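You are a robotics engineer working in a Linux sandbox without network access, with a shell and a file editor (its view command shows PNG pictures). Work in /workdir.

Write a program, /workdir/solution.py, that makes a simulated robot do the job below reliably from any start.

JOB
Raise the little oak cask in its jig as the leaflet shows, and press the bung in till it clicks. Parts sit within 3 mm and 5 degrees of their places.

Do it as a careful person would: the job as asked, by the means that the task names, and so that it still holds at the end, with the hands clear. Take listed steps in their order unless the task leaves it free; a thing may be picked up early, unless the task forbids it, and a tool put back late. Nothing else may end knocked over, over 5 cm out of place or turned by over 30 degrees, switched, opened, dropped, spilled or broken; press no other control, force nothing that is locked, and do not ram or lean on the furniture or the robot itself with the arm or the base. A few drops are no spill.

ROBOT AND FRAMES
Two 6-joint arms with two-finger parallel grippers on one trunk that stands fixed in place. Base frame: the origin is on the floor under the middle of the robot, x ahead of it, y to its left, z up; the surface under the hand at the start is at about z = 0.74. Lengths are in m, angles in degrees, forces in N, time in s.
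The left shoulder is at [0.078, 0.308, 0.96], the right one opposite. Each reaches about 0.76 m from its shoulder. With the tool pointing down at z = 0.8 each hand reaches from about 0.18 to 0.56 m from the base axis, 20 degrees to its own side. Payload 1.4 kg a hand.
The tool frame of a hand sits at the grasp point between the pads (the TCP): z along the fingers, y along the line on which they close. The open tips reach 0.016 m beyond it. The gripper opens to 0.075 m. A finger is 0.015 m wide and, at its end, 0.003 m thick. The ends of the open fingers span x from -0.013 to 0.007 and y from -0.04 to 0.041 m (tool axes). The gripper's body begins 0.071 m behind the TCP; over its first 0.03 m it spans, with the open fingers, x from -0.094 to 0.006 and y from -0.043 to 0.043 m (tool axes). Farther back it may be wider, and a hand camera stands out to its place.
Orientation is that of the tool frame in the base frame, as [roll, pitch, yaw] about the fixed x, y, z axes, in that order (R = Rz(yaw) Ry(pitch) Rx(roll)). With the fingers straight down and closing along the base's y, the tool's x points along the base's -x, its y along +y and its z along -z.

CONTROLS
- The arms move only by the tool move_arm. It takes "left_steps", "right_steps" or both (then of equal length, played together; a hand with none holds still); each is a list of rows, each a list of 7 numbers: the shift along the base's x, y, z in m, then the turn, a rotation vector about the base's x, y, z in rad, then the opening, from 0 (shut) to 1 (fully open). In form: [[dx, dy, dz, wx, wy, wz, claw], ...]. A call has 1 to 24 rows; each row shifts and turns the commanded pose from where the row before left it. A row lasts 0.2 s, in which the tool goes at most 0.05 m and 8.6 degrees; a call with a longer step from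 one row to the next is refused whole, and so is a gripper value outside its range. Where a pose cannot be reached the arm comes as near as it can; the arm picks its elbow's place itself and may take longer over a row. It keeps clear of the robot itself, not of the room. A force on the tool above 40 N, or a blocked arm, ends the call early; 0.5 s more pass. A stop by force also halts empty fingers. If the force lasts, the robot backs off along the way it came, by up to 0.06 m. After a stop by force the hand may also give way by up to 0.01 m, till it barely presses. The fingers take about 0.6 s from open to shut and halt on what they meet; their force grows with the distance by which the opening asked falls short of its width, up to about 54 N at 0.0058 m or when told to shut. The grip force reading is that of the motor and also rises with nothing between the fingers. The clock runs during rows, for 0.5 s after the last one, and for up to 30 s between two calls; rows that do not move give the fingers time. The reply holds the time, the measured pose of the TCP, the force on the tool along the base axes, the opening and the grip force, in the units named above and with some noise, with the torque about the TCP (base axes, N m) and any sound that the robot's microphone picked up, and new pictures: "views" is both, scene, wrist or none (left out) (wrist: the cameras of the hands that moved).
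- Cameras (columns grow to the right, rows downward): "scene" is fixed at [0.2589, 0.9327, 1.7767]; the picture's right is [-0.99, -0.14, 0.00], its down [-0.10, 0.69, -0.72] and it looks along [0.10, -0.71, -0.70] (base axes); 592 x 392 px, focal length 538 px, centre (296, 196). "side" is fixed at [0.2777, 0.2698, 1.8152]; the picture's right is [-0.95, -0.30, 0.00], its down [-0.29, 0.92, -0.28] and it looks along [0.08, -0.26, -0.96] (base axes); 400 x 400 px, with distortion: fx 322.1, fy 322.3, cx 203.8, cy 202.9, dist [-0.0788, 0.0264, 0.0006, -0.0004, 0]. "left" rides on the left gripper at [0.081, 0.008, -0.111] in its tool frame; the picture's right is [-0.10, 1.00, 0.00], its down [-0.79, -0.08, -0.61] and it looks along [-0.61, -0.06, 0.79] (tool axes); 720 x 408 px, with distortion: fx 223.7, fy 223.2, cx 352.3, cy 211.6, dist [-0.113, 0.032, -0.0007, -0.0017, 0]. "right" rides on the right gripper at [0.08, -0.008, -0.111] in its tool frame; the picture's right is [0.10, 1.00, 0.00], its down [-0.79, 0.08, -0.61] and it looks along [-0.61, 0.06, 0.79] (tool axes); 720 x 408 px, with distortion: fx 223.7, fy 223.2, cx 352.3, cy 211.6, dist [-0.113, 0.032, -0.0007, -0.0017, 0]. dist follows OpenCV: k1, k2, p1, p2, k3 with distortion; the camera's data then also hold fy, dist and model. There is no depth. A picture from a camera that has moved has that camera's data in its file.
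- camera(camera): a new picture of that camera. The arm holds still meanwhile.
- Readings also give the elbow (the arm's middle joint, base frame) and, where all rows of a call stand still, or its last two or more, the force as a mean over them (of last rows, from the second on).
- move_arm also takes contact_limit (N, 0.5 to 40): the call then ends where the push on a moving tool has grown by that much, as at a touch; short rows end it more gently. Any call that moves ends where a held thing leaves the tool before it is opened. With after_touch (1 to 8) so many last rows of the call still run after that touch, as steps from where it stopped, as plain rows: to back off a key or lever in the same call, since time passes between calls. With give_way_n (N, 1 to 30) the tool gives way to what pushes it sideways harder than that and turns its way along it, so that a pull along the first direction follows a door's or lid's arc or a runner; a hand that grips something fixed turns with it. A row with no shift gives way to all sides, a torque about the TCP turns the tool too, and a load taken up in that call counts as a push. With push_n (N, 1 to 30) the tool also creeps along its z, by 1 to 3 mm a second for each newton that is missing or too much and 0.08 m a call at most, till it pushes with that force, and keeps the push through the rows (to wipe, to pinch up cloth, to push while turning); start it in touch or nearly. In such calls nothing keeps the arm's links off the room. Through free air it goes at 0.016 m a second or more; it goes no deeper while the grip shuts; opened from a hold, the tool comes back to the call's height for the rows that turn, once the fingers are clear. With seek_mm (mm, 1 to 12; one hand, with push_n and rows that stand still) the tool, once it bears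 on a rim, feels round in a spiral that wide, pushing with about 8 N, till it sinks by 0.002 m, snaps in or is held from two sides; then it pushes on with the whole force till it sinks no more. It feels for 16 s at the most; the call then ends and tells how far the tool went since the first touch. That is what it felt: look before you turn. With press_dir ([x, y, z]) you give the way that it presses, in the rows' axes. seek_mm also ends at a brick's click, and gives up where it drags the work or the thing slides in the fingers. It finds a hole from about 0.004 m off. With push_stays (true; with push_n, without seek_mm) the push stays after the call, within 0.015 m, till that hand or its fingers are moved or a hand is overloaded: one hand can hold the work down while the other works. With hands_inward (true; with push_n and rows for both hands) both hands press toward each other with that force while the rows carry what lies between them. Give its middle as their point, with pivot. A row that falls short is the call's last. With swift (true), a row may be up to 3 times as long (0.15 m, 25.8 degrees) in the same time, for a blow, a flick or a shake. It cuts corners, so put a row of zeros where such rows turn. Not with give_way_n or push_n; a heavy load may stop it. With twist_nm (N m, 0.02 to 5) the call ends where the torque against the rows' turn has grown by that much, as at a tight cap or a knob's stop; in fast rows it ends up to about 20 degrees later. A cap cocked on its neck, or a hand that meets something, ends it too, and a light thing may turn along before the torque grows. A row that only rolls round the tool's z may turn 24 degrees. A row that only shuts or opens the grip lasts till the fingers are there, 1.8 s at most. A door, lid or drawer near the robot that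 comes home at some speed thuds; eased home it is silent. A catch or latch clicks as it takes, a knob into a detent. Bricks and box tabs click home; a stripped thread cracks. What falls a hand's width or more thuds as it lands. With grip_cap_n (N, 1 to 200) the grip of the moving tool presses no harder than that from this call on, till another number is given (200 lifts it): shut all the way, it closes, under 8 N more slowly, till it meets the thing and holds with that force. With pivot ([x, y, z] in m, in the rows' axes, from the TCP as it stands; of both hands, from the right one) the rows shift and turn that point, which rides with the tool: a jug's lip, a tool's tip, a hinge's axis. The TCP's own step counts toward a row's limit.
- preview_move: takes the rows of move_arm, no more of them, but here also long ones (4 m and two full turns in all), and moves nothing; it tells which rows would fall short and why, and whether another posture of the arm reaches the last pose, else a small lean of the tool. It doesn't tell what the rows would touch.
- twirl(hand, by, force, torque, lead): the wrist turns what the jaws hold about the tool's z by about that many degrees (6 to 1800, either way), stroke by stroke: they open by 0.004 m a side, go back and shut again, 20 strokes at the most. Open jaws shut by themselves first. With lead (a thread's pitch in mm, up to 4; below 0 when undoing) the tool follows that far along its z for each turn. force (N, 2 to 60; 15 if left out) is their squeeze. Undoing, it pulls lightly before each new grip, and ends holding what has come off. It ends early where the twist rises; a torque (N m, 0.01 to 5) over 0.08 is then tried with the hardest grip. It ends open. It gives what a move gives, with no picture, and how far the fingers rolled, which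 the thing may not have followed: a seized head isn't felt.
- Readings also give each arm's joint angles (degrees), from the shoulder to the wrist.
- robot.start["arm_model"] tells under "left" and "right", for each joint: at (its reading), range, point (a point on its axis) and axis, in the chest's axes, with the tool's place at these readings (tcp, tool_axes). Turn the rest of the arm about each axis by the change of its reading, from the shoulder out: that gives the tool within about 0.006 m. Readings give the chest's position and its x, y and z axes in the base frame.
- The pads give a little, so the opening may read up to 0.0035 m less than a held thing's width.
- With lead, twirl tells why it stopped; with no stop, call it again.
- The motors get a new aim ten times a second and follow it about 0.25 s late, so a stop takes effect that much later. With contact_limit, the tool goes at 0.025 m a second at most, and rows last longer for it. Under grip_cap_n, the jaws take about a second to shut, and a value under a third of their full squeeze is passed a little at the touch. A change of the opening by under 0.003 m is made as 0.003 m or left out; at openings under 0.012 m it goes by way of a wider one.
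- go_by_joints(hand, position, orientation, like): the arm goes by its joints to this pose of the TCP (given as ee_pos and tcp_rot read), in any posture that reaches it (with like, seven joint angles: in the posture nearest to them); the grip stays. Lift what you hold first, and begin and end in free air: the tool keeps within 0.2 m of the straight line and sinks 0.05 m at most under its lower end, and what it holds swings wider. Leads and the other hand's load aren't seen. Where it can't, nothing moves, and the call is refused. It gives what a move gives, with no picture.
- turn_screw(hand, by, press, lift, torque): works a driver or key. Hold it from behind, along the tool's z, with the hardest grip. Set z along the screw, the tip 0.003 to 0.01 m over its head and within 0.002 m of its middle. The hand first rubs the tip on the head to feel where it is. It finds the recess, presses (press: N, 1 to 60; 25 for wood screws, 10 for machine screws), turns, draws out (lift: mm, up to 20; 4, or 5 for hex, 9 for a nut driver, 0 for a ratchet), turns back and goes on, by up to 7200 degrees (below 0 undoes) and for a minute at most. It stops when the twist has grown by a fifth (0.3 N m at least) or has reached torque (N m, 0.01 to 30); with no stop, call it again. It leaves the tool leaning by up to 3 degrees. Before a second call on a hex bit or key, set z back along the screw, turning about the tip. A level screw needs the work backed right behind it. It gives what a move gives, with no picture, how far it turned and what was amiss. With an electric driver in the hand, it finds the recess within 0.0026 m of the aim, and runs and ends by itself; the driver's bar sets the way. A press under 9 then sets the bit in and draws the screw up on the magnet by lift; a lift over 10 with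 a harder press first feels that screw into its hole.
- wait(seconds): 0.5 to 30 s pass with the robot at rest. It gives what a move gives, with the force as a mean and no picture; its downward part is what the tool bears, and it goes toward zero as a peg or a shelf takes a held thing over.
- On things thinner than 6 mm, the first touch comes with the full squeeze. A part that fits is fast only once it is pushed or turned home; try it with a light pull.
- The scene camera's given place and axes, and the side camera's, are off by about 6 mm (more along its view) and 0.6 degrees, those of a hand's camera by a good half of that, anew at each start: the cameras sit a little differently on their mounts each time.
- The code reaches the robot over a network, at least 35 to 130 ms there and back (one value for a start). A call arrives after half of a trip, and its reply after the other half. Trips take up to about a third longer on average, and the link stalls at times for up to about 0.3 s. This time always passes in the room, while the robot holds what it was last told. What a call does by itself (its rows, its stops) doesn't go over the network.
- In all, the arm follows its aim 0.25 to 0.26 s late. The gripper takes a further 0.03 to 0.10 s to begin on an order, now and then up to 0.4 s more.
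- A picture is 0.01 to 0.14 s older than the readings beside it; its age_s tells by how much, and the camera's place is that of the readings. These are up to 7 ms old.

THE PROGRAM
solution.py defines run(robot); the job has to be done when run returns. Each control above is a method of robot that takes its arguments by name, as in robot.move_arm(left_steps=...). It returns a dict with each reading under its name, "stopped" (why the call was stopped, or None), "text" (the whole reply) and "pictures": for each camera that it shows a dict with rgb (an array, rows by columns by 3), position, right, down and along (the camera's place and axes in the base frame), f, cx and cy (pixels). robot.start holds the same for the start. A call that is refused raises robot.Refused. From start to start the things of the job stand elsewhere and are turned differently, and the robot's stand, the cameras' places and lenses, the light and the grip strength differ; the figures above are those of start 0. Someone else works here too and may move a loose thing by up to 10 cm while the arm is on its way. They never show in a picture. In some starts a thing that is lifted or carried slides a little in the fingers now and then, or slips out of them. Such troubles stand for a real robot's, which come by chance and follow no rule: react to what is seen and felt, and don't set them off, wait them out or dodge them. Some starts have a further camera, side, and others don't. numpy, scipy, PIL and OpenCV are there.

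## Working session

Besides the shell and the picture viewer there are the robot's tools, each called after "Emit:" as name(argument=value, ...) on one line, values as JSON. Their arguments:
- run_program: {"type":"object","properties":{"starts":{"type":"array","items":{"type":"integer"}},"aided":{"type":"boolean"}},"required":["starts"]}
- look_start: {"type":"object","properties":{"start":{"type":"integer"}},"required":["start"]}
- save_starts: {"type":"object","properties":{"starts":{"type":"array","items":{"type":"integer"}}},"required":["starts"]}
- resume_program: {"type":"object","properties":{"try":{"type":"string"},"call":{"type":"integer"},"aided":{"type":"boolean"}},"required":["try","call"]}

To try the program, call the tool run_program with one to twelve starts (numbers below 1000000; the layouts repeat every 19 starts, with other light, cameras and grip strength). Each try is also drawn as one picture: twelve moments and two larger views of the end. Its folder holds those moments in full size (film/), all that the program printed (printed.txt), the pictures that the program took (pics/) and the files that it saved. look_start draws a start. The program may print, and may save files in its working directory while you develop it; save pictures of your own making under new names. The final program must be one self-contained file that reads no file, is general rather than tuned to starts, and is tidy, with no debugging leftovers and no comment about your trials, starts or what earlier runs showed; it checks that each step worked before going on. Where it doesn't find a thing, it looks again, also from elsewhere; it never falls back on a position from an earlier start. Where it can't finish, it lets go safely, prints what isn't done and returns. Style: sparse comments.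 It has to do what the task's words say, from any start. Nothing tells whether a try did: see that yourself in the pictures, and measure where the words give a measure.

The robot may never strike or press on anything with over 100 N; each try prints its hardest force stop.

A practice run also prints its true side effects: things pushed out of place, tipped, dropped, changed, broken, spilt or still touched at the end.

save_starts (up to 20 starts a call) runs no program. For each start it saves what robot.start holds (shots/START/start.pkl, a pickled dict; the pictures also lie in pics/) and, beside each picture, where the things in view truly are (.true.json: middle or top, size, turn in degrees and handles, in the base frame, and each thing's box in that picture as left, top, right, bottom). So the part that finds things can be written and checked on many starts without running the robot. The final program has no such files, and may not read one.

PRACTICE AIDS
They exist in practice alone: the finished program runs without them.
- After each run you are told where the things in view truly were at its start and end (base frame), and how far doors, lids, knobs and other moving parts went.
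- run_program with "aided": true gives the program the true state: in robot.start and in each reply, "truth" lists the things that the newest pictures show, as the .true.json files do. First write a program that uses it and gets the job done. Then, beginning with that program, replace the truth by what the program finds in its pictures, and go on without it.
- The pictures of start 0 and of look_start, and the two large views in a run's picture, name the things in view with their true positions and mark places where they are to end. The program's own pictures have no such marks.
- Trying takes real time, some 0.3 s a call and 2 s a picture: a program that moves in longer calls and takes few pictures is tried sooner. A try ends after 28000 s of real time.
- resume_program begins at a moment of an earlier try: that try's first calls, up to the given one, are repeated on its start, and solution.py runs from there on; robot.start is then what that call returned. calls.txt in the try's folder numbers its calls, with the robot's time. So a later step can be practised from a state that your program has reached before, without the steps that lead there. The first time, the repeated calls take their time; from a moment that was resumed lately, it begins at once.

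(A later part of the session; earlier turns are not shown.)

Emit:
run_program(starts=[1,2,4,5,6,9], aided=true)

```text
start 1: the program ran to its end; ended at 362 s after 187 calls; force stops 0; side effects: none; picture: runs/031_start1/film.png
truly, at the start (base frame, m): small hoop middle [0.401, 0.142, 0.748], turned -89.0 degrees; large hoop middle [0.409, -0.262, 0.747], turned -91.0 degrees; large hoop middle [0.391, 0.283, 0.747], turned -88.0 degrees; small hoop middle [0.412, -0.411, 0.748], turned -88.0 degrees; cask bottom middle [0.419, 0.017, 0.757], turned -98.0 degrees; oak stave middle [0.508, 0.092, 0.818], turned -90.0 degrees; oak stave middle [0.508, 0.148, 0.818], turned -90.0 degrees; oak stave middle [0.508, 0.204, 0.818], turned -90.0 degrees; oak stave middle [0.508, 0.26, 0.818], turned -90.0 degrees; oak stave middle [0.508, 0.316, 0.818], turned -90.0 degrees; oak stave middle [0.508, -0.192, 0.818], turned -90.0 degrees; oak stave middle [0.508, -0.248, 0.818], turned -90.0 degrees; oak stave middle [0.508, -0.304, 0.818], turned -90.0 degrees; oak stave middle [0.508, -0.36, 0.818], turned -90.0 degrees; cask head middle [0.377, -0.11, 0.754], turned -78.0 degrees; bung middle [0.509, -0.461, 0.754], turned -101.0 degrees
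truly, at the end (base frame, m): small hoop middle [0.541, -0.049, 0.764], turned -78.0 degrees; large hoop middle [0.409, -0.262, 0.747], turned -91.0 degrees; large hoop middle [0.542, -0.05, 0.799], turned -141.0 degrees; small hoop middle [0.412, -0.411, 0.748], turned -88.0 degrees; cask bottom middle [0.541, -0.051, 0.769], turned -89.0 degrees; oak stave middle [0.508, 0.092, 0.818], turned -90.0 degrees; oak stave middle [0.508, 0.148, 0.818], turned -90.0 degrees; oak stave middle [0.508, 0.204, 0.818], turned -90.0 degrees; oak stave middle [0.508, 0.26, 0.818], turned -90.0 degrees; oak stave middle [0.387, 0.323, 0.75], turned -87.0 degrees; oak stave middle [0.508, -0.192, 0.818], turned -90.0 degrees; oak stave middle [0.508, -0.248, 0.818], turned -90.0 degrees; oak stave middle [0.508, -0.304, 0.818], turned -90.0 degrees; oak stave middle [0.508, -0.36, 0.818], turned -90.0 degrees; cask head middle [0.377, -0.11, 0.754], turned -78.0 degrees; bung middle [0.509, -0.461, 0.754], turned -101.0 degrees
Setback with the bottom: stopped in row 7 (right hand): the held thing left the tool; the commanded pose is now the measured one.
Setback with the stave at 20 degrees: injected drop.
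4 Awkward('no way to take a part to its place')

start 2: the program ran to its end; ended at 399 s after 161 calls; force stops 0; side effects: stave on the floor; picture: runs/031_start2/film.png
truly, at the start (base frame, m): small hoop middle [0.39, 0.142, 0.748], turned -85.0 degrees; large hoop middle [0.413, -0.252, 0.747], turned -96.0 degrees; large hoop middle [0.384, 0.313, 0.747], turned -79.0 degrees; small hoop middle [0.378, -0.415, 0.748], turned -97.0 degrees; cask bottom middle [0.378, 0.025, 0.757], turned -89.0 degrees; oak stave middle [0.508, 0.092, 0.818], turned -90.0 degrees; oak stave middle [0.508, 0.148, 0.818], turned -90.0 degrees; oak stave middle [0.508, 0.204, 0.818], turned -90.0 degrees; oak stave middle [0.508, 0.26, 0.818], turned -90.0 degrees; oak stave middle [0.508, 0.316, 0.818], turned -90.0 degrees; oak stave middle [0.508, -0.192, 0.818], turned -90.0 degrees; oak stave middle [0.508, -0.248, 0.818], turned -90.0 degrees; oak stave middle [0.508, -0.304, 0.818], turned -90.0 degrees; oak stave middle [0.508, -0.36, 0.818], turned -90.0 degrees; cask head middle [0.399, -0.112, 0.754], turned -85.0 degrees; bung middle [0.487, -0.412, 0.754], turned -103.0 degrees
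truly, at the end (base frame, m): small hoop middle [0.54, -0.05, 0.764], turned -73.0 degrees; large hoop middle [0.413, -0.252, 0.747], turned -96.0 degrees; large hoop middle [0.541, -0.051, 0.799], turned -138.0 degrees; small hoop middle [0.378, -0.415, 0.748], turned -97.0 degrees; cask bottom middle [0.541, -0.05, 0.769], turned -90.0 degrees; oak stave middle [0.508, 0.092, 0.818], turned -90.0 degrees; oak stave middle [0.508, 0.148, 0.818], turned -90.0 degrees; oak stave middle [0.508, 0.204, 0.818], turned -90.0 degrees; oak stave middle [0.511, 0.315, 0.806], turned -81.0 degrees; oak stave middle [-0.047, 0.321, 0.01], turned 135.0 degrees; oak stave middle [0.508, -0.192, 0.818], turned -90.0 degrees; oak stave middle [0.508, -0.248, 0.818], turned -90.0 degrees; oak stave middle [0.508, -0.304, 0.818], turned -90.0 degrees; oak stave middle [0.508, -0.36, 0.818], turned -90.0 degrees; cask head middle [0.399, -0.112, 0.754], turned -85.0 degrees; bung middle [0.487, -0.412, 0.754], turned -103.0 degrees
Setback with the stave at 20 degrees: injected drop.
4 Awkward('no way to take a part to its place')

start 4: the program ran to its end; ended at 391 s after 165 calls; force stops 0; side effects: stave on the floor; picture: runs/031_start4/film.png
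truly, at the start (base frame, m): small hoop middle [0.392, 0.148, 0.748], turned -85.0 degrees; large hoop middle [0.413, -0.262, 0.747], turned -89.0 degrees; large hoop middle [0.402, 0.294, 0.747], turned -80.0 degrees; small hoop middle [0.423, -0.421, 0.748], turned -93.0 degrees; cask bottom middle [0.399, 0.022, 0.757], turned -91.0 degrees; oak stave middle [0.508, 0.092, 0.818], turned -90.0 degrees; oak stave middle [0.508, 0.148, 0.818], turned -90.0 degrees; oak stave middle [0.508, 0.204, 0.818], turned -90.0 degrees; oak stave middle [0.508, 0.26, 0.818], turned -90.0 degrees; oak stave middle [0.508, 0.316, 0.818], turned -90.0 degrees; oak stave middle [0.508, -0.192, 0.818], turned -90.0 degrees; oak stave middle [0.508, -0.248, 0.818], turned -90.0 degrees; oak stave middle [0.508, -0.304, 0.818], turned -90.0 degrees; oak stave middle [0.508, -0.36, 0.818], turned -90.0 degrees; cask head middle [0.376, -0.107, 0.754], turned -85.0 degrees; bung middle [0.631, -0.431, 0.754], turned -104.0 degrees
truly, at the end (base frame, m): small hoop middle [0.54, -0.05, 0.764], turned -72.0 degrees; large hoop middle [0.413, -0.262, 0.747], turned -89.0 degrees; large hoop middle [0.542, -0.05, 0.799], turned -134.0 degrees; small hoop middle [0.423, -0.421, 0.748], turned -93.0 degrees; cask bottom middle [0.541, -0.05, 0.769], turned -90.0 degrees; oak stave middle [0.508, 0.092, 0.818], turned -90.0 degrees; oak stave middle [0.508, 0.148, 0.818], turned -90.0 degrees; oak stave middle [0.508, 0.204, 0.818], turned -90.0 degrees; oak stave middle [0.508, 0.26, 0.818], turned -89.0 degrees; oak stave middle [0.285, 0.844, 0.01], turned 137.0 degrees; oak stave middle [0.508, -0.192, 0.818], turned -90.0 degrees; oak stave middle [0.508, -0.248, 0.818],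 turned -90.0 degrees; oak stave middle [0.508, -0.304, 0.818], turned -90.0 degrees; oak stave middle [0.508, -0.36, 0.818], turned -90.0 degrees; cask head middle [0.376, -0.107, 0.754], turned -85.0 degrees; bung middle [0.631, -0.431, 0.754], turned -104.0 degrees
Setback with the stave at 20 degrees: injected drop.
4 Awkward('no way to take a part to its place')

start 5: the program ran to its end; ended at 921 s after 450 calls; force stops 0; side effects: none; picture: runs/031_start5/film.png
truly, at the start (base frame, m): small hoop middle [0.415, 0.14, 0.748], turned -97.0 degrees; large hoop middle [0.408, -0.242, 0.747], turned -90.0 degrees; large hoop middle [0.381, 0.295, 0.747], turned -98.0 degrees; small hoop middle [0.376, -0.389, 0.748], turned -92.0 degrees; cask bottom middle [0.393, 0.021, 0.757], turned -87.0 degrees; oak stave middle [0.508, 0.092, 0.818], turned -90.0 degrees; oak stave middle [0.508, 0.148, 0.818], turned -90.0 degrees; oak stave middle [0.508, 0.204, 0.818], turned -90.0 degrees; oak stave middle [0.508, 0.26, 0.818], turned -90.0 degrees; oak stave middle [0.508, 0.316, 0.818], turned -90.0 degrees; oak stave middle [0.508, -0.192, 0.818], turned -90.0 degrees; oak stave middle [0.508, -0.248, 0.818], turned -90.0 degrees; oak stave middle [0.508, -0.304, 0.818], turned -90.0 degrees; oak stave middle [0.508, -0.36, 0.818], turned -90.0 degrees; cask head middle [0.369, -0.108, 0.754], turned -90.0 degrees; bung middle [0.481, -0.413, 0.754], turned -107.0 degrees
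truly, at the end (base frame, m): small hoop middle [0.541, -0.049, 0.764], turned -154.0 degrees; large hoop middle [0.408, -0.242, 0.747], turned -90.0 degrees; large hoop middle [0.542, -0.05, 0.799], turned -150.0 degrees; small hoop middle [0.376, -0.389, 0.748], turned -92.0 degrees; cask bottom middle [0.54, -0.051, 0.769], turned -89.0 degrees; oak stave middle [0.508, 0.255, 0.818], turned 88.0 degrees; oak stave middle [0.508, 0.147, 0.818], turned -90.0 degrees; oak stave middle [0.508, 0.204, 0.818], turned -90.0 degrees; oak stave middle [0.589, -0.032, 0.826], turned 111.0 degrees; oak stave middle [0.514, 0.316, 0.818], turned 89.0 degrees; oak stave middle [0.508, -0.192, 0.818], turned -90.0 degrees; oak stave middle [0.566, -0.007, 0.826], turned 151.0 degrees; oak stave middle [0.508, -0.304, 0.818], turned -90.0 degrees; oak stave middle [0.438, -0.32, 0.755], turned 11.0 degrees; cask head middle [0.369, -0.108, 0.754], turned -90.0 degrees; bung middle [0.481, -0.413, 0.754], turned -107.0 degrees
Setback with the stave at 20 degrees: injected drop.
Setback with the stave at 20 degrees: it is jammed, or barely in the fingers.
Setback with the stave at 20 degrees: it is jammed, or barely in the fingers.
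Setback with the stave at 60 degrees: injected drop.
Setback with the stave at 340 degrees: a pose was out of reach.
Setback with the stave at 340 degrees: injected drop.
Setback with the stave at 340 degrees: the fingers have missed it.
Setback with the stave at 340 degrees: stopped in row 5 (right hand): the held thing left the tool; the commanded pose is now the measured one.
6 Awkward('no way to take a part to its place')

start 6: the program ran to its end; ended at 808 s after 451 calls; force stops 0; side effects: none; picture: runs/031_start6/film.png
truly, at the start (base frame, m): small hoop middle [0.418, 0.153, 0.748], turned -95.0 degrees; large hoop middle [0.416, -0.256, 0.747], turned -92.0 degrees; large hoop middle [0.418, 0.288, 0.747], turned -90.0 degrees; small hoop middle [0.396, -0.433, 0.748], turned -111.0 degrees; cask bottom middle [0.399, 0.025, 0.757], turned -95.0 degrees; oak stave middle [0.508, 0.092, 0.818], turned -90.0 degrees; oak stave middle [0.508, 0.148, 0.818], turned -90.0 degrees; oak stave middle [0.508, 0.204, 0.818], turned -90.0 degrees; oak stave middle [0.508, 0.26, 0.818], turned -90.0 degrees; oak stave middle [0.508, 0.316, 0.818], turned -90.0 degrees; oak stave middle [0.508, -0.192, 0.818], turned -90.0 degrees; oak stave middle [0.508, -0.248, 0.818], turned -90.0 degrees; oak stave middle [0.508, -0.304, 0.818], turned -90.0 degrees; oak stave middle [0.508, -0.36, 0.818], turned -90.0 degrees; cask head middle [0.38, -0.107, 0.754], turned -85.0 degrees; bung middle [0.507, -0.443, 0.754], turned -112.0 degrees
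truly, at the end (base frame, m): small hoop middle [0.54, -0.05, 0.764], turned -87.0 degrees; large hoop middle [0.416, -0.256, 0.747], turned -92.0 degrees; large hoop middle [0.542, -0.05, 0.799], turned -152.0 degrees; small hoop middle [0.396, -0.433, 0.748], turned -111.0 degrees; cask bottom middle [0.54, -0.05, 0.769], turned -89.0 degrees; oak stave middle [0.379, 0.119, 0.75], turned -101.0 degrees; oak stave middle [0.508, 0.148, 0.818], turned -90.0 degrees; oak stave middle [0.508, 0.204, 0.818], turned -90.0 degrees; oak stave middle [0.587, -0.032, 0.826], turned 109.0 degrees; oak stave middle [0.514, 0.316, 0.818], turned 90.0 degrees; oak stave middle [0.508, -0.192, 0.818], turned -90.0 degrees; oak stave middle [0.508, -0.248, 0.818], turned -90.0 degrees; oak stave middle [0.508, -0.304, 0.818], turned -90.0 degrees; oak stave middle [0.508, -0.36, 0.818], turned -90.0 degrees; cask head middle [0.38, -0.107, 0.754], turned -85.0 degrees; bung middle [0.507, -0.443, 0.754], turned -112.0 degrees
Setback with the foot hoop: it has been moved.
Setback with the stave at 20 degrees: injected drop.
Setback with the stave at 20 degrees: a part had to be moved to where it is easier to take.
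Setback with the stave at 20 degrees: it is jammed, or barely in the fingers.
Setback with the stave at 20 degrees: it is jammed, or barely in the fingers.
Setback with the stave at 20 degrees: it is jammed, or barely in the fingers.
Setback with the stave at 20 degrees: it is jammed, or barely in the fingers.
Setback with the stave at 20 degrees: it is jammed, or barely in the fingers.
Setback with the stave at 60 degrees: injected drop.
Setback with the stave at 60 degrees: stopped in row 5 (right hand): the held thing left the tool; the commanded pose is now the measured one.
5 Awkward('no way to take a part to its place')

start 9: the program ran to its end; ended at 626 s after 358 calls; force stops 0; side effects: none; picture: runs/031_start9/film.png
truly, at the start (base frame, m): small hoop middle [0.423, 0.141, 0.748], turned -84.0 degrees; large hoop middle [0.41, -0.257, 0.747], turned -89.0 degrees; large hoop middle [0.403, 0.316, 0.747], turned -108.0 degrees; small hoop middle [0.378, -0.44, 0.748], turned -85.0 degrees; cask bottom middle [0.373, 0.02, 0.757], turned -89.0 degrees; oak stave middle [0.508, 0.092, 0.818], turned -90.0 degrees; oak stave middle [0.508, 0.148, 0.818], turned -90.0 degrees; oak stave middle [0.508, 0.204, 0.818], turned -90.0 degrees; oak stave middle [0.508, 0.26, 0.818], turned -90.0 degrees; oak stave middle [0.508, 0.316, 0.818], turned -90.0 degrees; oak stave middle [0.508, -0.192, 0.818], turned -90.0 degrees; oak stave middle [0.508, -0.248, 0.818], turned -90.0 degrees; oak stave middle [0.508, -0.304, 0.818], turned -90.0 degrees; oak stave middle [0.508, -0.36, 0.818], turned -90.0 degrees; cask head middle [0.424, -0.121, 0.754], turned -90.0 degrees; bung middle [0.49, -0.464, 0.754], turned -100.0 degrees
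truly, at the end (base frame, m): small hoop middle [0.541, -0.049, 0.764], turned -131.0 degrees; large hoop middle [0.41, -0.257, 0.747], turned -89.0 degrees; large hoop middle [0.542, -0.05, 0.799], turned -157.0 degrees; small hoop middle [0.378, -0.44, 0.748], turned -85.0 degrees; cask bottom middle [0.541, -0.05, 0.769], turned -90.0 degrees; oak stave middle [0.508, 0.092, 0.818], turned -90.0 degrees; oak stave middle [0.508, 0.148, 0.818], turned -90.0 degrees; oak stave middle [0.508, 0.204, 0.818], turned -90.0 degrees; oak stave middle [0.508, 0.26, 0.818], turned -90.0 degrees; oak stave middle [0.506, 0.325, 0.818], turned -90.0 degrees; oak stave middle [0.508, -0.192, 0.818], turned -90.0 degrees; oak stave middle [0.508, -0.248, 0.818], turned -90.0 degrees; oak stave middle [0.508, -0.304, 0.818], turned -90.0 degrees; oak stave middle [0.508, -0.36, 0.818], turned -90.0 degrees; cask head middle [0.424, -0.121, 0.754], turned -90.0 degrees; bung middle [0.49, -0.464, 0.754], turned -100.0 degrees
Setback with the stave at 20 degrees: it is jammed, or barely in the fingers.
Setback with the stave at 20 degrees: it is jammed, or barely in the fingers.
Setback with the stave at 20 degrees: it is jammed, or barely in the fingers.
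Setback with the stave at 20 degrees: it is jammed, or barely in the fingers.
Setback with the stave at 20 degrees: it is jammed, or barely in the fingers.
Setback with the stave at 20 degrees: it is jammed, or barely in the fingers.
Setback with the stave at 20 degrees: it is jammed, or barely in the fingers.
Setback with the stave at 20 degrees: it is jammed, or barely in the fingers.
Setback with the stave at 20 degrees: it is jammed, or barely in the fingers.
Setback with the stave at 20 degrees: it is jammed, or barely in the fingers.
4 Failed('too many setbacks')
```

```bash
cd /workdir; ls; wc -l src/*.py
```

```text
aim.py
aims.py
ba.py
ba0.py
ba1.pkl
ba1.py
ba2.pkl
ba2.py
bah.pkl
bah.py
base.py
bias.py
c1.txt
c2.txt
cal2.py
cal_1.pkl
cal_12.pkl
cal_14.pkl
cal_2.pkl
cal_3.pkl
cal_9.pkl
calib.py
calib0.py
colour.pkl
d2.py
d3.py
d4.py
d5.py
d6.py
d7.pkl
d7.py
d8.py
dev.py
dyn.pkl
dyn.py
exp
fake.py
final.py
fit.py
fit1.py
fit2.py
fit3.py
geo.py
go.sh
lib.py
mk.py
mon.sh
mon.txt
mont.py
pics
plot.py
poses.pkl
press.py
rect.py
ring.py
runs
see.py
shots
shots.py
showv.py
slips.py
solution.py
src
src_old1
src_old2
src_old3
src_old4
src_old5
src_old6
src_old7
start0
t1.py
t10.py
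t11.py
t12.py
t13.py
t14.py
t15.py
t16.pkl
t16.py
t17.py
t18.py
t19.py
t2.py
t20.py
t21.py
t22.pkl
t22.py
t23.py
t24.py
t25.py
t26.py
t27.py
t28.py
t29.py
t3.py
t30.py
t31.py
t32.py
t33.py
t34.py
t35.py
t4.py
t5.py
t6.py
t7.py
t8.py
t9.py
tapstat.py
tr.py
v
v3.pkl
vis.py
world.py
z2.py
zoom.py
zv.py
   71 src/a_math.py
   66 src/b_chain.py
  140 src/c_arm.py
  235 src/d_mesh.py
   80 src/e_kit.py
  194 src/f_track.py
  117 src/g_hand.py
   52 src/h_room.py
  146 src/i_bench.py
  137 src/j_move.py
  162 src/k_grip.py
  520 src/l_job.py
   11 src/z_run.py
 1931 total
```

```bash
cd /workdir; ls runs | tail -20; cat runs/031_start9/notes.txt | head -120
```

```text
029_start36
029_start37
030_start22
030_start27
030_start29
030_start30
030_start31
030_start32
030_start33
030_start36
030_start45
030_start48
030_start49
030_start55
031_start1
031_start2
031_start4
031_start5
031_start6
031_start9
0 STEP 0 ('kit',) 1
3 candidates 
3 candidates 
3 candidates 
3 candidates 
3 candidates 
3 candidates 
3 candidates 
3 candidates 
5 candidates 
5 candidates 
5 candidates 
5 candidates 
5 candidates 
5 candidates 
5 candidates 
7 candidates 
7 candidates 
7 candidates 
7 candidates 
7 candidates 
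7 candidates 
9 candidates 
9 candidates 
9 candidates 
11 candidates 
14 STEP 1 ('foot hoop',) 19
14 plan 0.0155 right small hoop [426.6 140.9] lean 25 [  0.   0. 150.]
26 grip small hoop [-0.8 -0.  -0.2 -0.   0.1 -0. ] 0.0014
28 held small hoop 0.866 314 0.0014 [ 53.3   4.1  22.4 113.6 112.6 -24.2]
29 way [0.] [  0.   0. 100.] [  0.   0. 100.] [  0.   0. 100.] [59.6 56.6 51.8]
31 held small hoop 0.9366 321 0.0014 [ 53.4   4.   22.5 113.6 112.3 -24.7]
35 stair 48 [ 1.7  0.5 -2.2 -0.1 -0.7  0.4] 0.9411
37 stair 17 [-0.4  0.4 -1.1  0.1 -0.3  0. ] 0.953
49 stair 3 [ 0.  -0.5  1.7  0.6 -0.1  1.2] 0.9351
53 let go small hoop 0.9535 280 [ 0.6  0.3  0.1 -0.1  0.   0.4]
53 STEP 2 ('bottom',) 27
53 plan 0.02532 right bottom [375.6  20.9] lean 25 [0. 0. 0.]
64 grip bottom [-0.5  0.  -0.9 -0.   0.4  0. ] 0.0632
66 held bottom 0.9418 231 0.0632 [ -3.6  -0.1  39.9  -0.9 154.7  -0.4]
67 way [0.] [0. 0. 0.] [0. 0. 0.] [0. 0. 0.] [66.5 65.1 63.4]
69 held bottom 0.9408 240 0.0632 [ -3.3  -0.1  39.7  -1.2 154.5  -0.4]
71 stair 14 [ 0.4 -0.4  1.1 -0.1  0.2 -0.3] 0.9585
76 stair 3 [-0.3  0.3  0.7 -0.1  0.5 -0.9] 0.8538
80 let go bottom 0.9468 221 [-0.3  0.4  0.  -0.  -0.1  0.2]
80 STEP 3 ('waist hoop',) 34
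80 plan 0.04166 left large hoop [405.2 316.4] lean 35 [  -0.   -0. -100.]
91 grip large hoop [ 0.2  0.  -0.   0.   0.2  0. ] 0.001
93 held large hoop 0.9252 350 0.001 [  58.3   -4.    21.7 -105.2  108.    34. ]
94 way [0.] [  -0.   -0. -150.] [  -0.   -0. -150.] [  -0.   -0. -150.] [58.2 56.5 54.3]
97 held large hoop 0.9382 351 0.001 [  58.    -4.2   21.7 -104.1  108.    34.6]
105 stair 15 [ 0.4 -0.4  0.1 -0.2  0.2  0.2] 0.9526
122 stair 3 [ 0.2 -0.9 -0.9 -1.5  0.5  0.1] 0.9728
126 let go large hoop 0.942 378 [-0.1 -0.5  0.1  0.  -0.   0.2]
126 STEP 4 (20,) 50
126 plan 6.392 left stave [513.4 315.8] lean 44 [0.  4.8 0. ]
136 grip stave [ 1.5  0.   1.3  0.  -0.1  0. ] 0.0085
138 held stave 0.9153 56 0.0082 [ -0.1   3.6 144.1 100.6 103.1 -41.6]
138 jam True [ 14.9  -0.5 -16.8  -0.2  -3.8  -1.3]
141 held stave 0.8913 56 0.0082 [ -0.    3.4 144.  100.2 103.5 -42. ]
141 jam True [ 14.6   0.7 -15.3   0.1  -3.6  -1.3]
144 held stave 0.9028 60 0.0085 [ -0.1   3.2 143.9 100.2 103.6 -42.3]
144 jam True [ 14.7   1.1 -15.    0.2  -3.5  -1. ]
148 setback it is jammed, or barely in the fingers
148 plan 6.396 left stave [516.8 315.4] lean 44 [0.  4.8 0. ]
157 grip stave [ 0.6  0.   1.6 -0.   0.   0. ] 0.0085
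159 held stave 0.9655 54 0.0085 [ -0.5   4.1 145.1  99.1 104.4 -42.2]
159 jam True [ 15.6  -1.4 -19.2  -0.   -4.5  -2. ]
162 held stave 0.9051 55 0.0085 [ -0.2   3.8 145.   97.9 106.1 -43.5]
162 jam True [ 15.2   0.8 -17.8   0.2  -4.2  -1.7]
165 held stave 0.9282 53 0.0085 [ -0.1   3.8 144.9  97.4 107.5 -44.6]
165 jam True [ 15.    1.1 -17.2   0.1  -4.   -1.5]
169 setback it is jammed, or barely in the fingers
169 plan 6.516 left stave [518.3 314.9] lean 44 [0.  4.8 0. ]
184 grip stave [-0.8  0.   1.2 -0.   0.2  0. ] 0.0088
186 held stave 0.9379 58 0.0088 [ -0.5   5.1 143.4  99.6 103.8 -42.2]
186 jam True [ 15.6  -1.2 -19.6  -0.1  -4.3  -1.5]
189 held stave 0.937 58 0.0088 [ -0.4   4.9 143.4  99.3 104.8 -43.6]
189 jam True [ 15.3  -0.1 -18.8   0.1  -4.1  -0.9]
192 held stave 0.9137 57 0.0088 [ -0.3   4.6 143.4  99.5 105.4 -44.3]
192 jam True [ 15.    0.5 -18.2   0.1  -3.8  -0.8]
196 setback it is jammed, or barely in the fingers
196 plan 6.169 left stave [516.8 314.7] lean 44 [0.  4.8 0. ]
205 grip stave [ 0.3 -0.   0.5  0.   0.3 -0. ] 0.0085
207 held stave 0.9481 58 0.0085 [ -0.6   3.5 144.9  99.4 103.5 -42. ]
207 jam True [ 15.2  -0.7 -18.2   0.1  -3.6  -1.6]
210 held stave 0.9498 54 0.0085 [ -0.5   3.6 144.9  99.6 103.8 -42.6]
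210 jam True [ 15.4  -1.4 -19.9  -0.1  -3.5  -0.2]
213 held stave 0.9512 53 0.0085 [ -0.5   3.4 145.1  99.5 104.6 -42.6]
213 jam True [ 15.7  -2.  -20.7  -0.5  -3.6  -0.4]
217 setback it is jammed, or barely in the fingers
217 plan 6.34 left stave [517.4 316.2] lean 44 [0.  4.8 0. ]
233 grip stave [ 0.2 -0.   0.4 -0.  -0.2 -0. ] 0.0088
235 held stave 0.9256 62 0.0085 [ -0.5   3.8 143.3 101.3 102.2 -41. ]
235 jam True [ 16.1  -2.  -18.4  -0.2  -3.7  -0.8]
238 held stave 0.8862 63 0.0085 [ -0.5   3.8 142.8 100.3 103.2 -41. ]
238 jam True [ 15.9  -1.3 -18.4  -0.1  -3.6  -1.6]
241 held stave 0.906 57 0.0085 [ -0.5   3.7 142.5  99.6 103.5 -40.9]
241 jam True [ 15.9  -0.9 -18.8  -0.   -3.6  -1.5]
245 setback it is jammed, or barely in the fingers
245 plan 6.078 left stave [516.  318.3] lean 44 [0.  4.8 0. ]
254 grip stave [ 0.4 -0.  -0.1  0.   0.4 -0. ] 0.0085
256 held stave 0.9344 60 0.0085 [ -0.6   2.8 144.9 101.6 101.8 -41.6]
256 jam True [ 16.   -2.  -21.   -0.6  -3.6  -0.3]
259 held stave 0.9436 62 0.0085 [ -0.6   2.5 144.8 102.  102.2 -41.1]
259 jam True [ 16.1  -2.4 -20.9  -0.8  -3.5  -0.6]
262 held stave 0.9265 65 0.0085 [ -0.5   2.3 145.  102.6 102.7 -41.3]
262 jam True [ 16.2  -2.5 -20.2  -0.8  -3.5  -0.1]
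266 setback it is jammed, or barely in the fingers
266 plan 6.264 left stave [515.3 320.7] lean 44 [0.  4.8 0. ]
277 grip stave [ 0.4 -0.   0.2 -0.  -0.   0. ] 0.0088
279 held stave 0.9203 57 0.0085 [ -0.2   3.4 143.1 101.9 102.1 -42.9]
279 jam True [ 16.2  -0.7 -17.1  -0.   -4.2   0.5]
282 held stave 0.9114 68 0.0085 [ -0.3   3.2 143.6 101.7 101.4 -44.1]
282 jam True [ 15.7   2.4 -19.    1.   -3.6  -0.1]
285 held stave 0.854 72 0.0085 [ -0.3   3.4 144.3 102.  100.5 -44.9]
285 jam True [ 15.6   3.1 -19.8   0.9  -3.5   0.1]
289 setback it is jammed, or barely in the fingers
289 plan 6.053 left stave [515.7 317.5] lean 44 [0.  4.8 0. ]
298 grip stave [-0.   0.   0.8 -0.   0.   0. ] 0.0085
```

```bash
cd /workdir; cat src/a_math.py src/b_chain.py src/c_arm.py
```

```text
from contextlib import suppress
from itertools import product

import cv2
import numpy as np
from scipy.optimize import linear_sum_assignment
from scipy.sparse.csgraph import dijkstra
from scipy.spatial import ConvexHull
from scipy.spatial.distance import cdist
from scipy.spatial.transform import Rotation as Rot

MM = 0.001
inv = np.linalg.inv
norm = np.linalg.norm


def pose(p=(0, 0, 0), R=np.eye(3)):
    T = np.zeros(np.broadcast_shapes(np.shape(p)[:-1], np.shape(R)[:-2]) + (4, 4))
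    T[..., :3, :3], T[..., :3, 3], T[..., 3, 3] = R, p, 1
    return T


def turn(axis, deg):
    return Rot.from_euler(axis, deg, degrees=True).as_matrix()


def apply(T, X):
    return np.asarray(X) @ T[:3, :3].T + T[:3, 3]


def twist(v):
    return pose(v[..., :3], Rot.from_rotvec(v[..., 3:]).as_matrix())


def gap(A, B):
    """Shift and rotation vector, in the outer frame, that take pose A to pose B."""
    return np.r_[B[:3, 3] - A[:3, 3], Rot.from_matrix(B[:3, :3] @ A[:3, :3].T).as_rotvec()]


def nudge(T, v):
    return pose(T[..., :3, 3] + v[..., :3], Rot.from_rotvec(v[..., 3:]).as_matrix() @ T[..., :3, :3])


def spread(shift_mm, turn_deg):
    return np.r_[np.broadcast_to(shift_mm, 3) * MM, np.radians(np.broadcast_to(turn_deg, 3))]


def raised(T, dz):
    return pose((0, 0, dz)) @ T


def downward(yaw, lean=0):
    """Tool axes with the fingers down, leaning towards the heading yaw."""
    return turn('yz', [180 - lean, yaw])


def bearing(T):
    return np.degrees(np.arctan2(T[1, 0], T[0, 0]))


def wrap(deg):
    return (deg + 180) % 360 - 180


def polar(r, deg):
    return np.array([r * np.cos(np.radians(deg)), r * np.sin(np.radians(deg)), 0])


def box(*spans):
    """All combinations of the values."""
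    return np.stack(np.meshgrid(*spans, indexing='ij'), -1).reshape(-1, len(spans))
class Chain:
    """Kinematics of one arm: a turntable, three parallel joints and a two-joint wrist."""
    USED = [0, 1, 3, 4, 5, 6]

    def __init__(self, model, chest):
        self.zero = np.array(model['at'])[self.USED]
        self.range = np.array(model['range'])[self.USED]
        self.point = apply(chest, np.array(model['point'])[self.USED])
        axis = np.array(model['axis'])[self.USED] @ chest[:3, :3].T
        self.axis = axis / norm(axis, axis=1)[:, None]
        self.tool = chest @ pose(model['tcp'], Rot.from_matrix(np.array(model['tool_axes']).T).as_matrix())
        self.cross = np.cross(np.eye(3), self.axis[:, None])
        self.tool, self.point, self.axis = self.frames(np.array([0, 0, 90, 0, 90, 0]))
        self.zero = np.array([0., 0, 90, 0, 90, 0])
        self.cross = np.cross(np.eye(3), self.axis[:, None])
        p, a = self.point, self.axis
        wrist = p[4] + a[4] * ((p[5] - p[4]) @ a[4])
        self.wrist = apply(inv(self.tool), wrist)
        links = np.diff(np.vstack([p[1:4], wrist])[:, ::2], axis=0)
        self.length, self.slant = norm(links, axis=1), np.arctan2(*links.T)

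    def frames(self, q):
        """Tool pose, and a point and the direction of each joint axis, for one posture or a stack of them."""
        angles = np.radians(q - self.zero)[..., None, None]
        R = np.eye(3) + np.sin(angles) * self.cross + (1 - np.cos(angles)) * (self.cross @ self.cross)
        links = pose(self.point - np.einsum('...kij,kj->...ki', R, self.point), R)
        for k in range(1, 6):
            links[..., k, :, :] = links[..., k - 1, :, :] @ links[..., k, :, :]
        points, axes = (np.einsum('...kij,kj->...ki', links[..., :3, :3], v) for v in (self.point, self.axis))
        return links[..., 5, :, :] @ self.tool, points + links[..., :3, 3], axes

    def fk(self, q):
        return self.frames(q)[0]

    def jacobian(self, q, at=None):
        """Shift of a point that rides with the tool, and the tool's turn, for a degree of each joint."""
        T, points, axes = self.frames(q)
        return np.radians(np.hstack([np.cross(axes, (T[:3, 3] if at is None else at) - points), axes]).T)

    def ik(self, T):
        """Elbow-up joint angles for one pose or a stack of them; NaN beyond reach."""
        R = T[..., :3, :3]
        w = T[..., :3, 3] + R @ self.wrist - self.point[0]
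        heading = np.arctan2(w[..., 1], w[..., 0])
        ahead = np.stack([np.cos(heading), np.sin(heading), 0 * heading], -1)
        side = np.cross([0, 0, 1], ahead)
        z = R[..., 2]
        pitch = np.arctan2((z * ahead).sum(-1), z[..., 2]) % (2 * np.pi)
        normal = ahead * np.cos(pitch)[..., None] - np.array([0, 0, 1]) * np.sin(pitch)[..., None]
        shoulder = self.point[1] - self.point[0]
        l1, l2, l3 = self.length
        x = np.hypot(w[..., 0], w[..., 1]) - shoulder[0] - l3 * np.sin(pitch)
        y = w[..., 2] - shoulder[2] - l3 * np.cos(pitch)
        c = (x * x + y * y - l1 * l1 - l2 * l2) / (2 * l1 * l2)
        bend = np.arccos(np.where(np.abs(c) < 1, c, np.nan))
        upper = np.arctan2(x, y) - np.arctan2(l2 * np.sin(bend), l1 + l2 * np.cos(bend))
        q2 = upper - self.slant[0]
        q3 = upper + bend - self.slant[1] - q2
        hand = self.axis[0, 2]
        roll = np.arctan2(-(R[..., 1] * normal).sum(-1), (R[..., 0] * normal).sum(-1))
        q = [heading * hand, q2, q3, pitch - self.slant[2] - q2 - q3, -np.arcsin((z * side).sum(-1)) * hand, roll * hand]
        return np.degrees(np.stack(q, -1)) + self.zero

    def margin(self, q):
        """Degrees left to the nearest joint limit."""
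        return np.nan_to_num(np.minimum(q - self.range[:, 0], self.range[:, 1] - q), nan=-99).min(-1)
OPEN = 0.075
MASSES = np.array([1.0, 0.45, 0.4, 0.6])
# For each joint, in degrees and degrees per N m of load: its lag in motion, the kick that frees it, and its droop.
FRICTION = np.array([(0.33, 0.46, 0.49, 0.51, 0.55, 0.54), (0, 0.11, 0.09, 0.65, 1.36, 0)])
STICTION = np.array([(0.35, -0.2, 0.8, 1.0, 1.15, 1.1), (0, 0.3, 0.2, 1.0, 2.4, 0)])
DROOP = np.array([0, 0.04, 0.07, 0.11, 0.9, 0])
# Its free play, how far it goes for a degree of kick beyond that, and the scatter of such a step.
PLAY = np.array([0.175, 0.075, 0.01, 0.03, 0.1, 0.07])
GAIN = np.array([1, 0.7, 0.6, 0.5, 0.57, 0.57])
SCATTER = np.array([0.1, 0.13, 0.25, 0.14, 0.07, 0.08])
# How closely it comes to rest where it should.
RESTING = np.array([0.15, 0.27, 0.45, 0.42, 0.2, 0.2])


class Halted(Exception):
    """The robot ended a call early."""


class Arm:
    """One arm, driven in joint space so that the joints' friction and play can be made up for."""

    def __init__(self, robot, name):
        self.robot, self.name = robot, name
        self.chain = Chain(robot.start['arm_model'][name], pose(robot.start['chest position']))
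        self.aim, self.doubt, self.mate = self.reading(robot.start), np.zeros((6, 6)), None
        self.q = self.motor = self.angles(robot.start)
        self.reply, self.width, self.opening = robot.start, robot.start[name + '_width'], OPEN
        self.lag, self.kick = np.zeros((2, 6)), np.zeros((2, 6))
        self.heard, self.lost = '', False

    def reading(self, reply):
        return pose(reply[self.name + '_ee_pos'], turn('xyz', reply[self.name + '_tcp_rot']))

    def angles(self, reply):
        """The motors' angles, refined by the reading of the tool's pose."""
        q, noise = np.array(reply[self.name + '_joint angles'])[Chain.USED], spread(0.17, 0.04)
        miss, J = gap(self.chain.fk(q), self.reading(reply)), self.chain.jacobian(q) / noise[:, None]
        return q + np.linalg.solve(J.T @ J + np.eye(6) / 0.035 ** 2, J.T @ (miss / noise))

    def read(self, reply):
        self.reply, self.width = reply, reply[self.name + '_width']
        before, self.motor = self.motor, self.angles(reply)
        moved = np.where(np.abs(self.motor - before) > 0.08, self.motor - before, 0)
        self.q = self.motor + np.clip(self.q - before - moved, -PLAY, PLAY)

    def call(self, rows, **options):
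        rows = [[*np.array(v, float).tolist(), float(self.opening / OPEN)] for v in rows]
        reply = self.robot.move_arm(**{self.name + '_steps': rows}, **options)
        self.read(reply)
        self.heard += reply.get('heard') or ''
        if reply['stopped']:
            self.lost |= 'left the tool' in reply['stopped']
            self.mate.read(reply)
            self.mate.forget()
        if reply['stopped'] or 'out of reach' in reply['text']:
            self.forget()
            raise Halted(reply['stopped'] or 'a pose was out of reach')

    def forget(self):
        """A stop leaves the commanded pose at about the measured one."""
        self.aim, self.doubt = self.reading(self.reply), np.diag(spread(2, 0.4) ** 2)

    def recall(self, miss, moved):
        """Where the joints come to rest tells where the commanded pose really is."""
        H = inv(self.chain.jacobian(self.q))[moved]
        gain = self.doubt @ H.T @ inv(H @ self.doubt @ H.T + np.diag(RESTING[moved] ** 2))
        self.aim, self.doubt = nudge(self.aim, gain @ miss[moved]), self.doubt - gain @ H @ self.doubt

    def send(self, aims, **options):
        rows = []
        aims = np.clip(aims, *(self.chain.range + (0.3, -0.3)).T)
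        aims[:, 2] = np.maximum(aims[:, 2], 22)
        for T in self.chain.fk(aims):
            v = gap(self.aim, T)
            for left in range(int(max(norm(v[:3]) / 0.048, norm(v[3:]) / 0.145)) + 1, 0, -1):
                v = gap(self.aim, T) / left
                # The robot takes rows to 0.1 mm and 0.01 degrees.
                rows.append(np.r_[v[:3].round(4), np.radians(np.degrees(v[3:]).round(2))])
                self.aim = nudge(self.aim, rows[-1])
        for part in np.array_split(rows, (len(rows) + 23) // 24):
            self.call(part, **options)

    def torque(self, q):
        """Rough torque of the arm's own weight about each joint."""
        T, p, axes = self.chain.frames(q)
        wrist = apply(T, self.chain.wrist)
        middles = np.array([(p[2] + p[3]) / 2, (p[3] + wrist) / 2, wrist, apply(T, (-0.04, 0, -0.1))])
        carried = np.arange(6)[:, None] <= np.arange(2, 6)
        levers = ((middles - p[:, None]) * (MASSES * carried)[..., None]).sum(1)
        return (np.cross(levers, (0, 0, -9.81)) * axes).sum(1)

    def lead(self, q, way=0, table=FRICTION):
        """How far the aim has to be ahead of each motor to move it this way, or to leave it at ease."""
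        load = self.torque(q)
        return way * (table[0] + table[1] * np.abs(load)) - DROOP * load

    def follow(self, path, rest=3, **options):
        """Goes along joint angles, one for each row, leading every joint by its lag."""
        aims, last, begun, way = [], self.q, self.q, np.zeros(6)
        for q in path:
            now = np.where(np.abs(q - last) > 0.02, np.sign(q - last), way)
            begun, way = np.where(now == way, begun, last), now
            side = (way > 0).astype(int), np.arange(6)
            lead = self.lead(q, way) + np.where(way == 0, self.motor - self.q, way * PLAY + self.lag[side])
            aims += [q + lead] if aims else [last + lead, q + lead]
            last = q
        self.send(aims + aims[-1:] * rest, **options)
        moved = (self.motor - begun) * way > 0.5
        self.q = np.where(moved, self.motor - way * PLAY, self.q)
        if rest and np.abs(last - self.q).max() < 2.5:
            self.recall(self.q - last, moved)
        if rest and np.abs(last - self.q).max() < 1.2:
            self.lag[side] += 0.06 * moved * (last - self.q)

    def tap(self, change):
        """Small steps of some joints, each by a kick that lasts one row."""
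        way, before = np.sign(change), self.motor
        side = (way > 0).astype(int), np.arange(6)
        goal = np.where(way == 0, before, self.q + change + way * PLAY)
        size = np.abs(goal - before)
        kick, rest = before + self.lead(goal, way, STICTION) + way * (size / GAIN + self.kick[side]), goal + self.lead(goal)
        rest[0] = kick[0]
        self.send([kick, rest, rest])
        self.kick *= 0.98
        self.kick[side] += np.abs(way) * np.clip(0.5 * (size - (self.motor - before) * way), -0.15, 0.15)
        self.kick = np.clip(self.kick, -0.4, 0.7)

    def relax(self):
        self.send([self.motor + self.lead(self.motor)])

    def fingers(self, opening, **options):
        self.opening = min(opening, OPEN)
        self.call(np.zeros((2, 6)), **options)

    def clicked(self):
        return 'snap' in self.heard or 'click' in self.heard

    def photo(self):
        self.call(np.zeros((1, 6)), views='wrist')
        return Picture(self.reply['pictures'][self.name])
```

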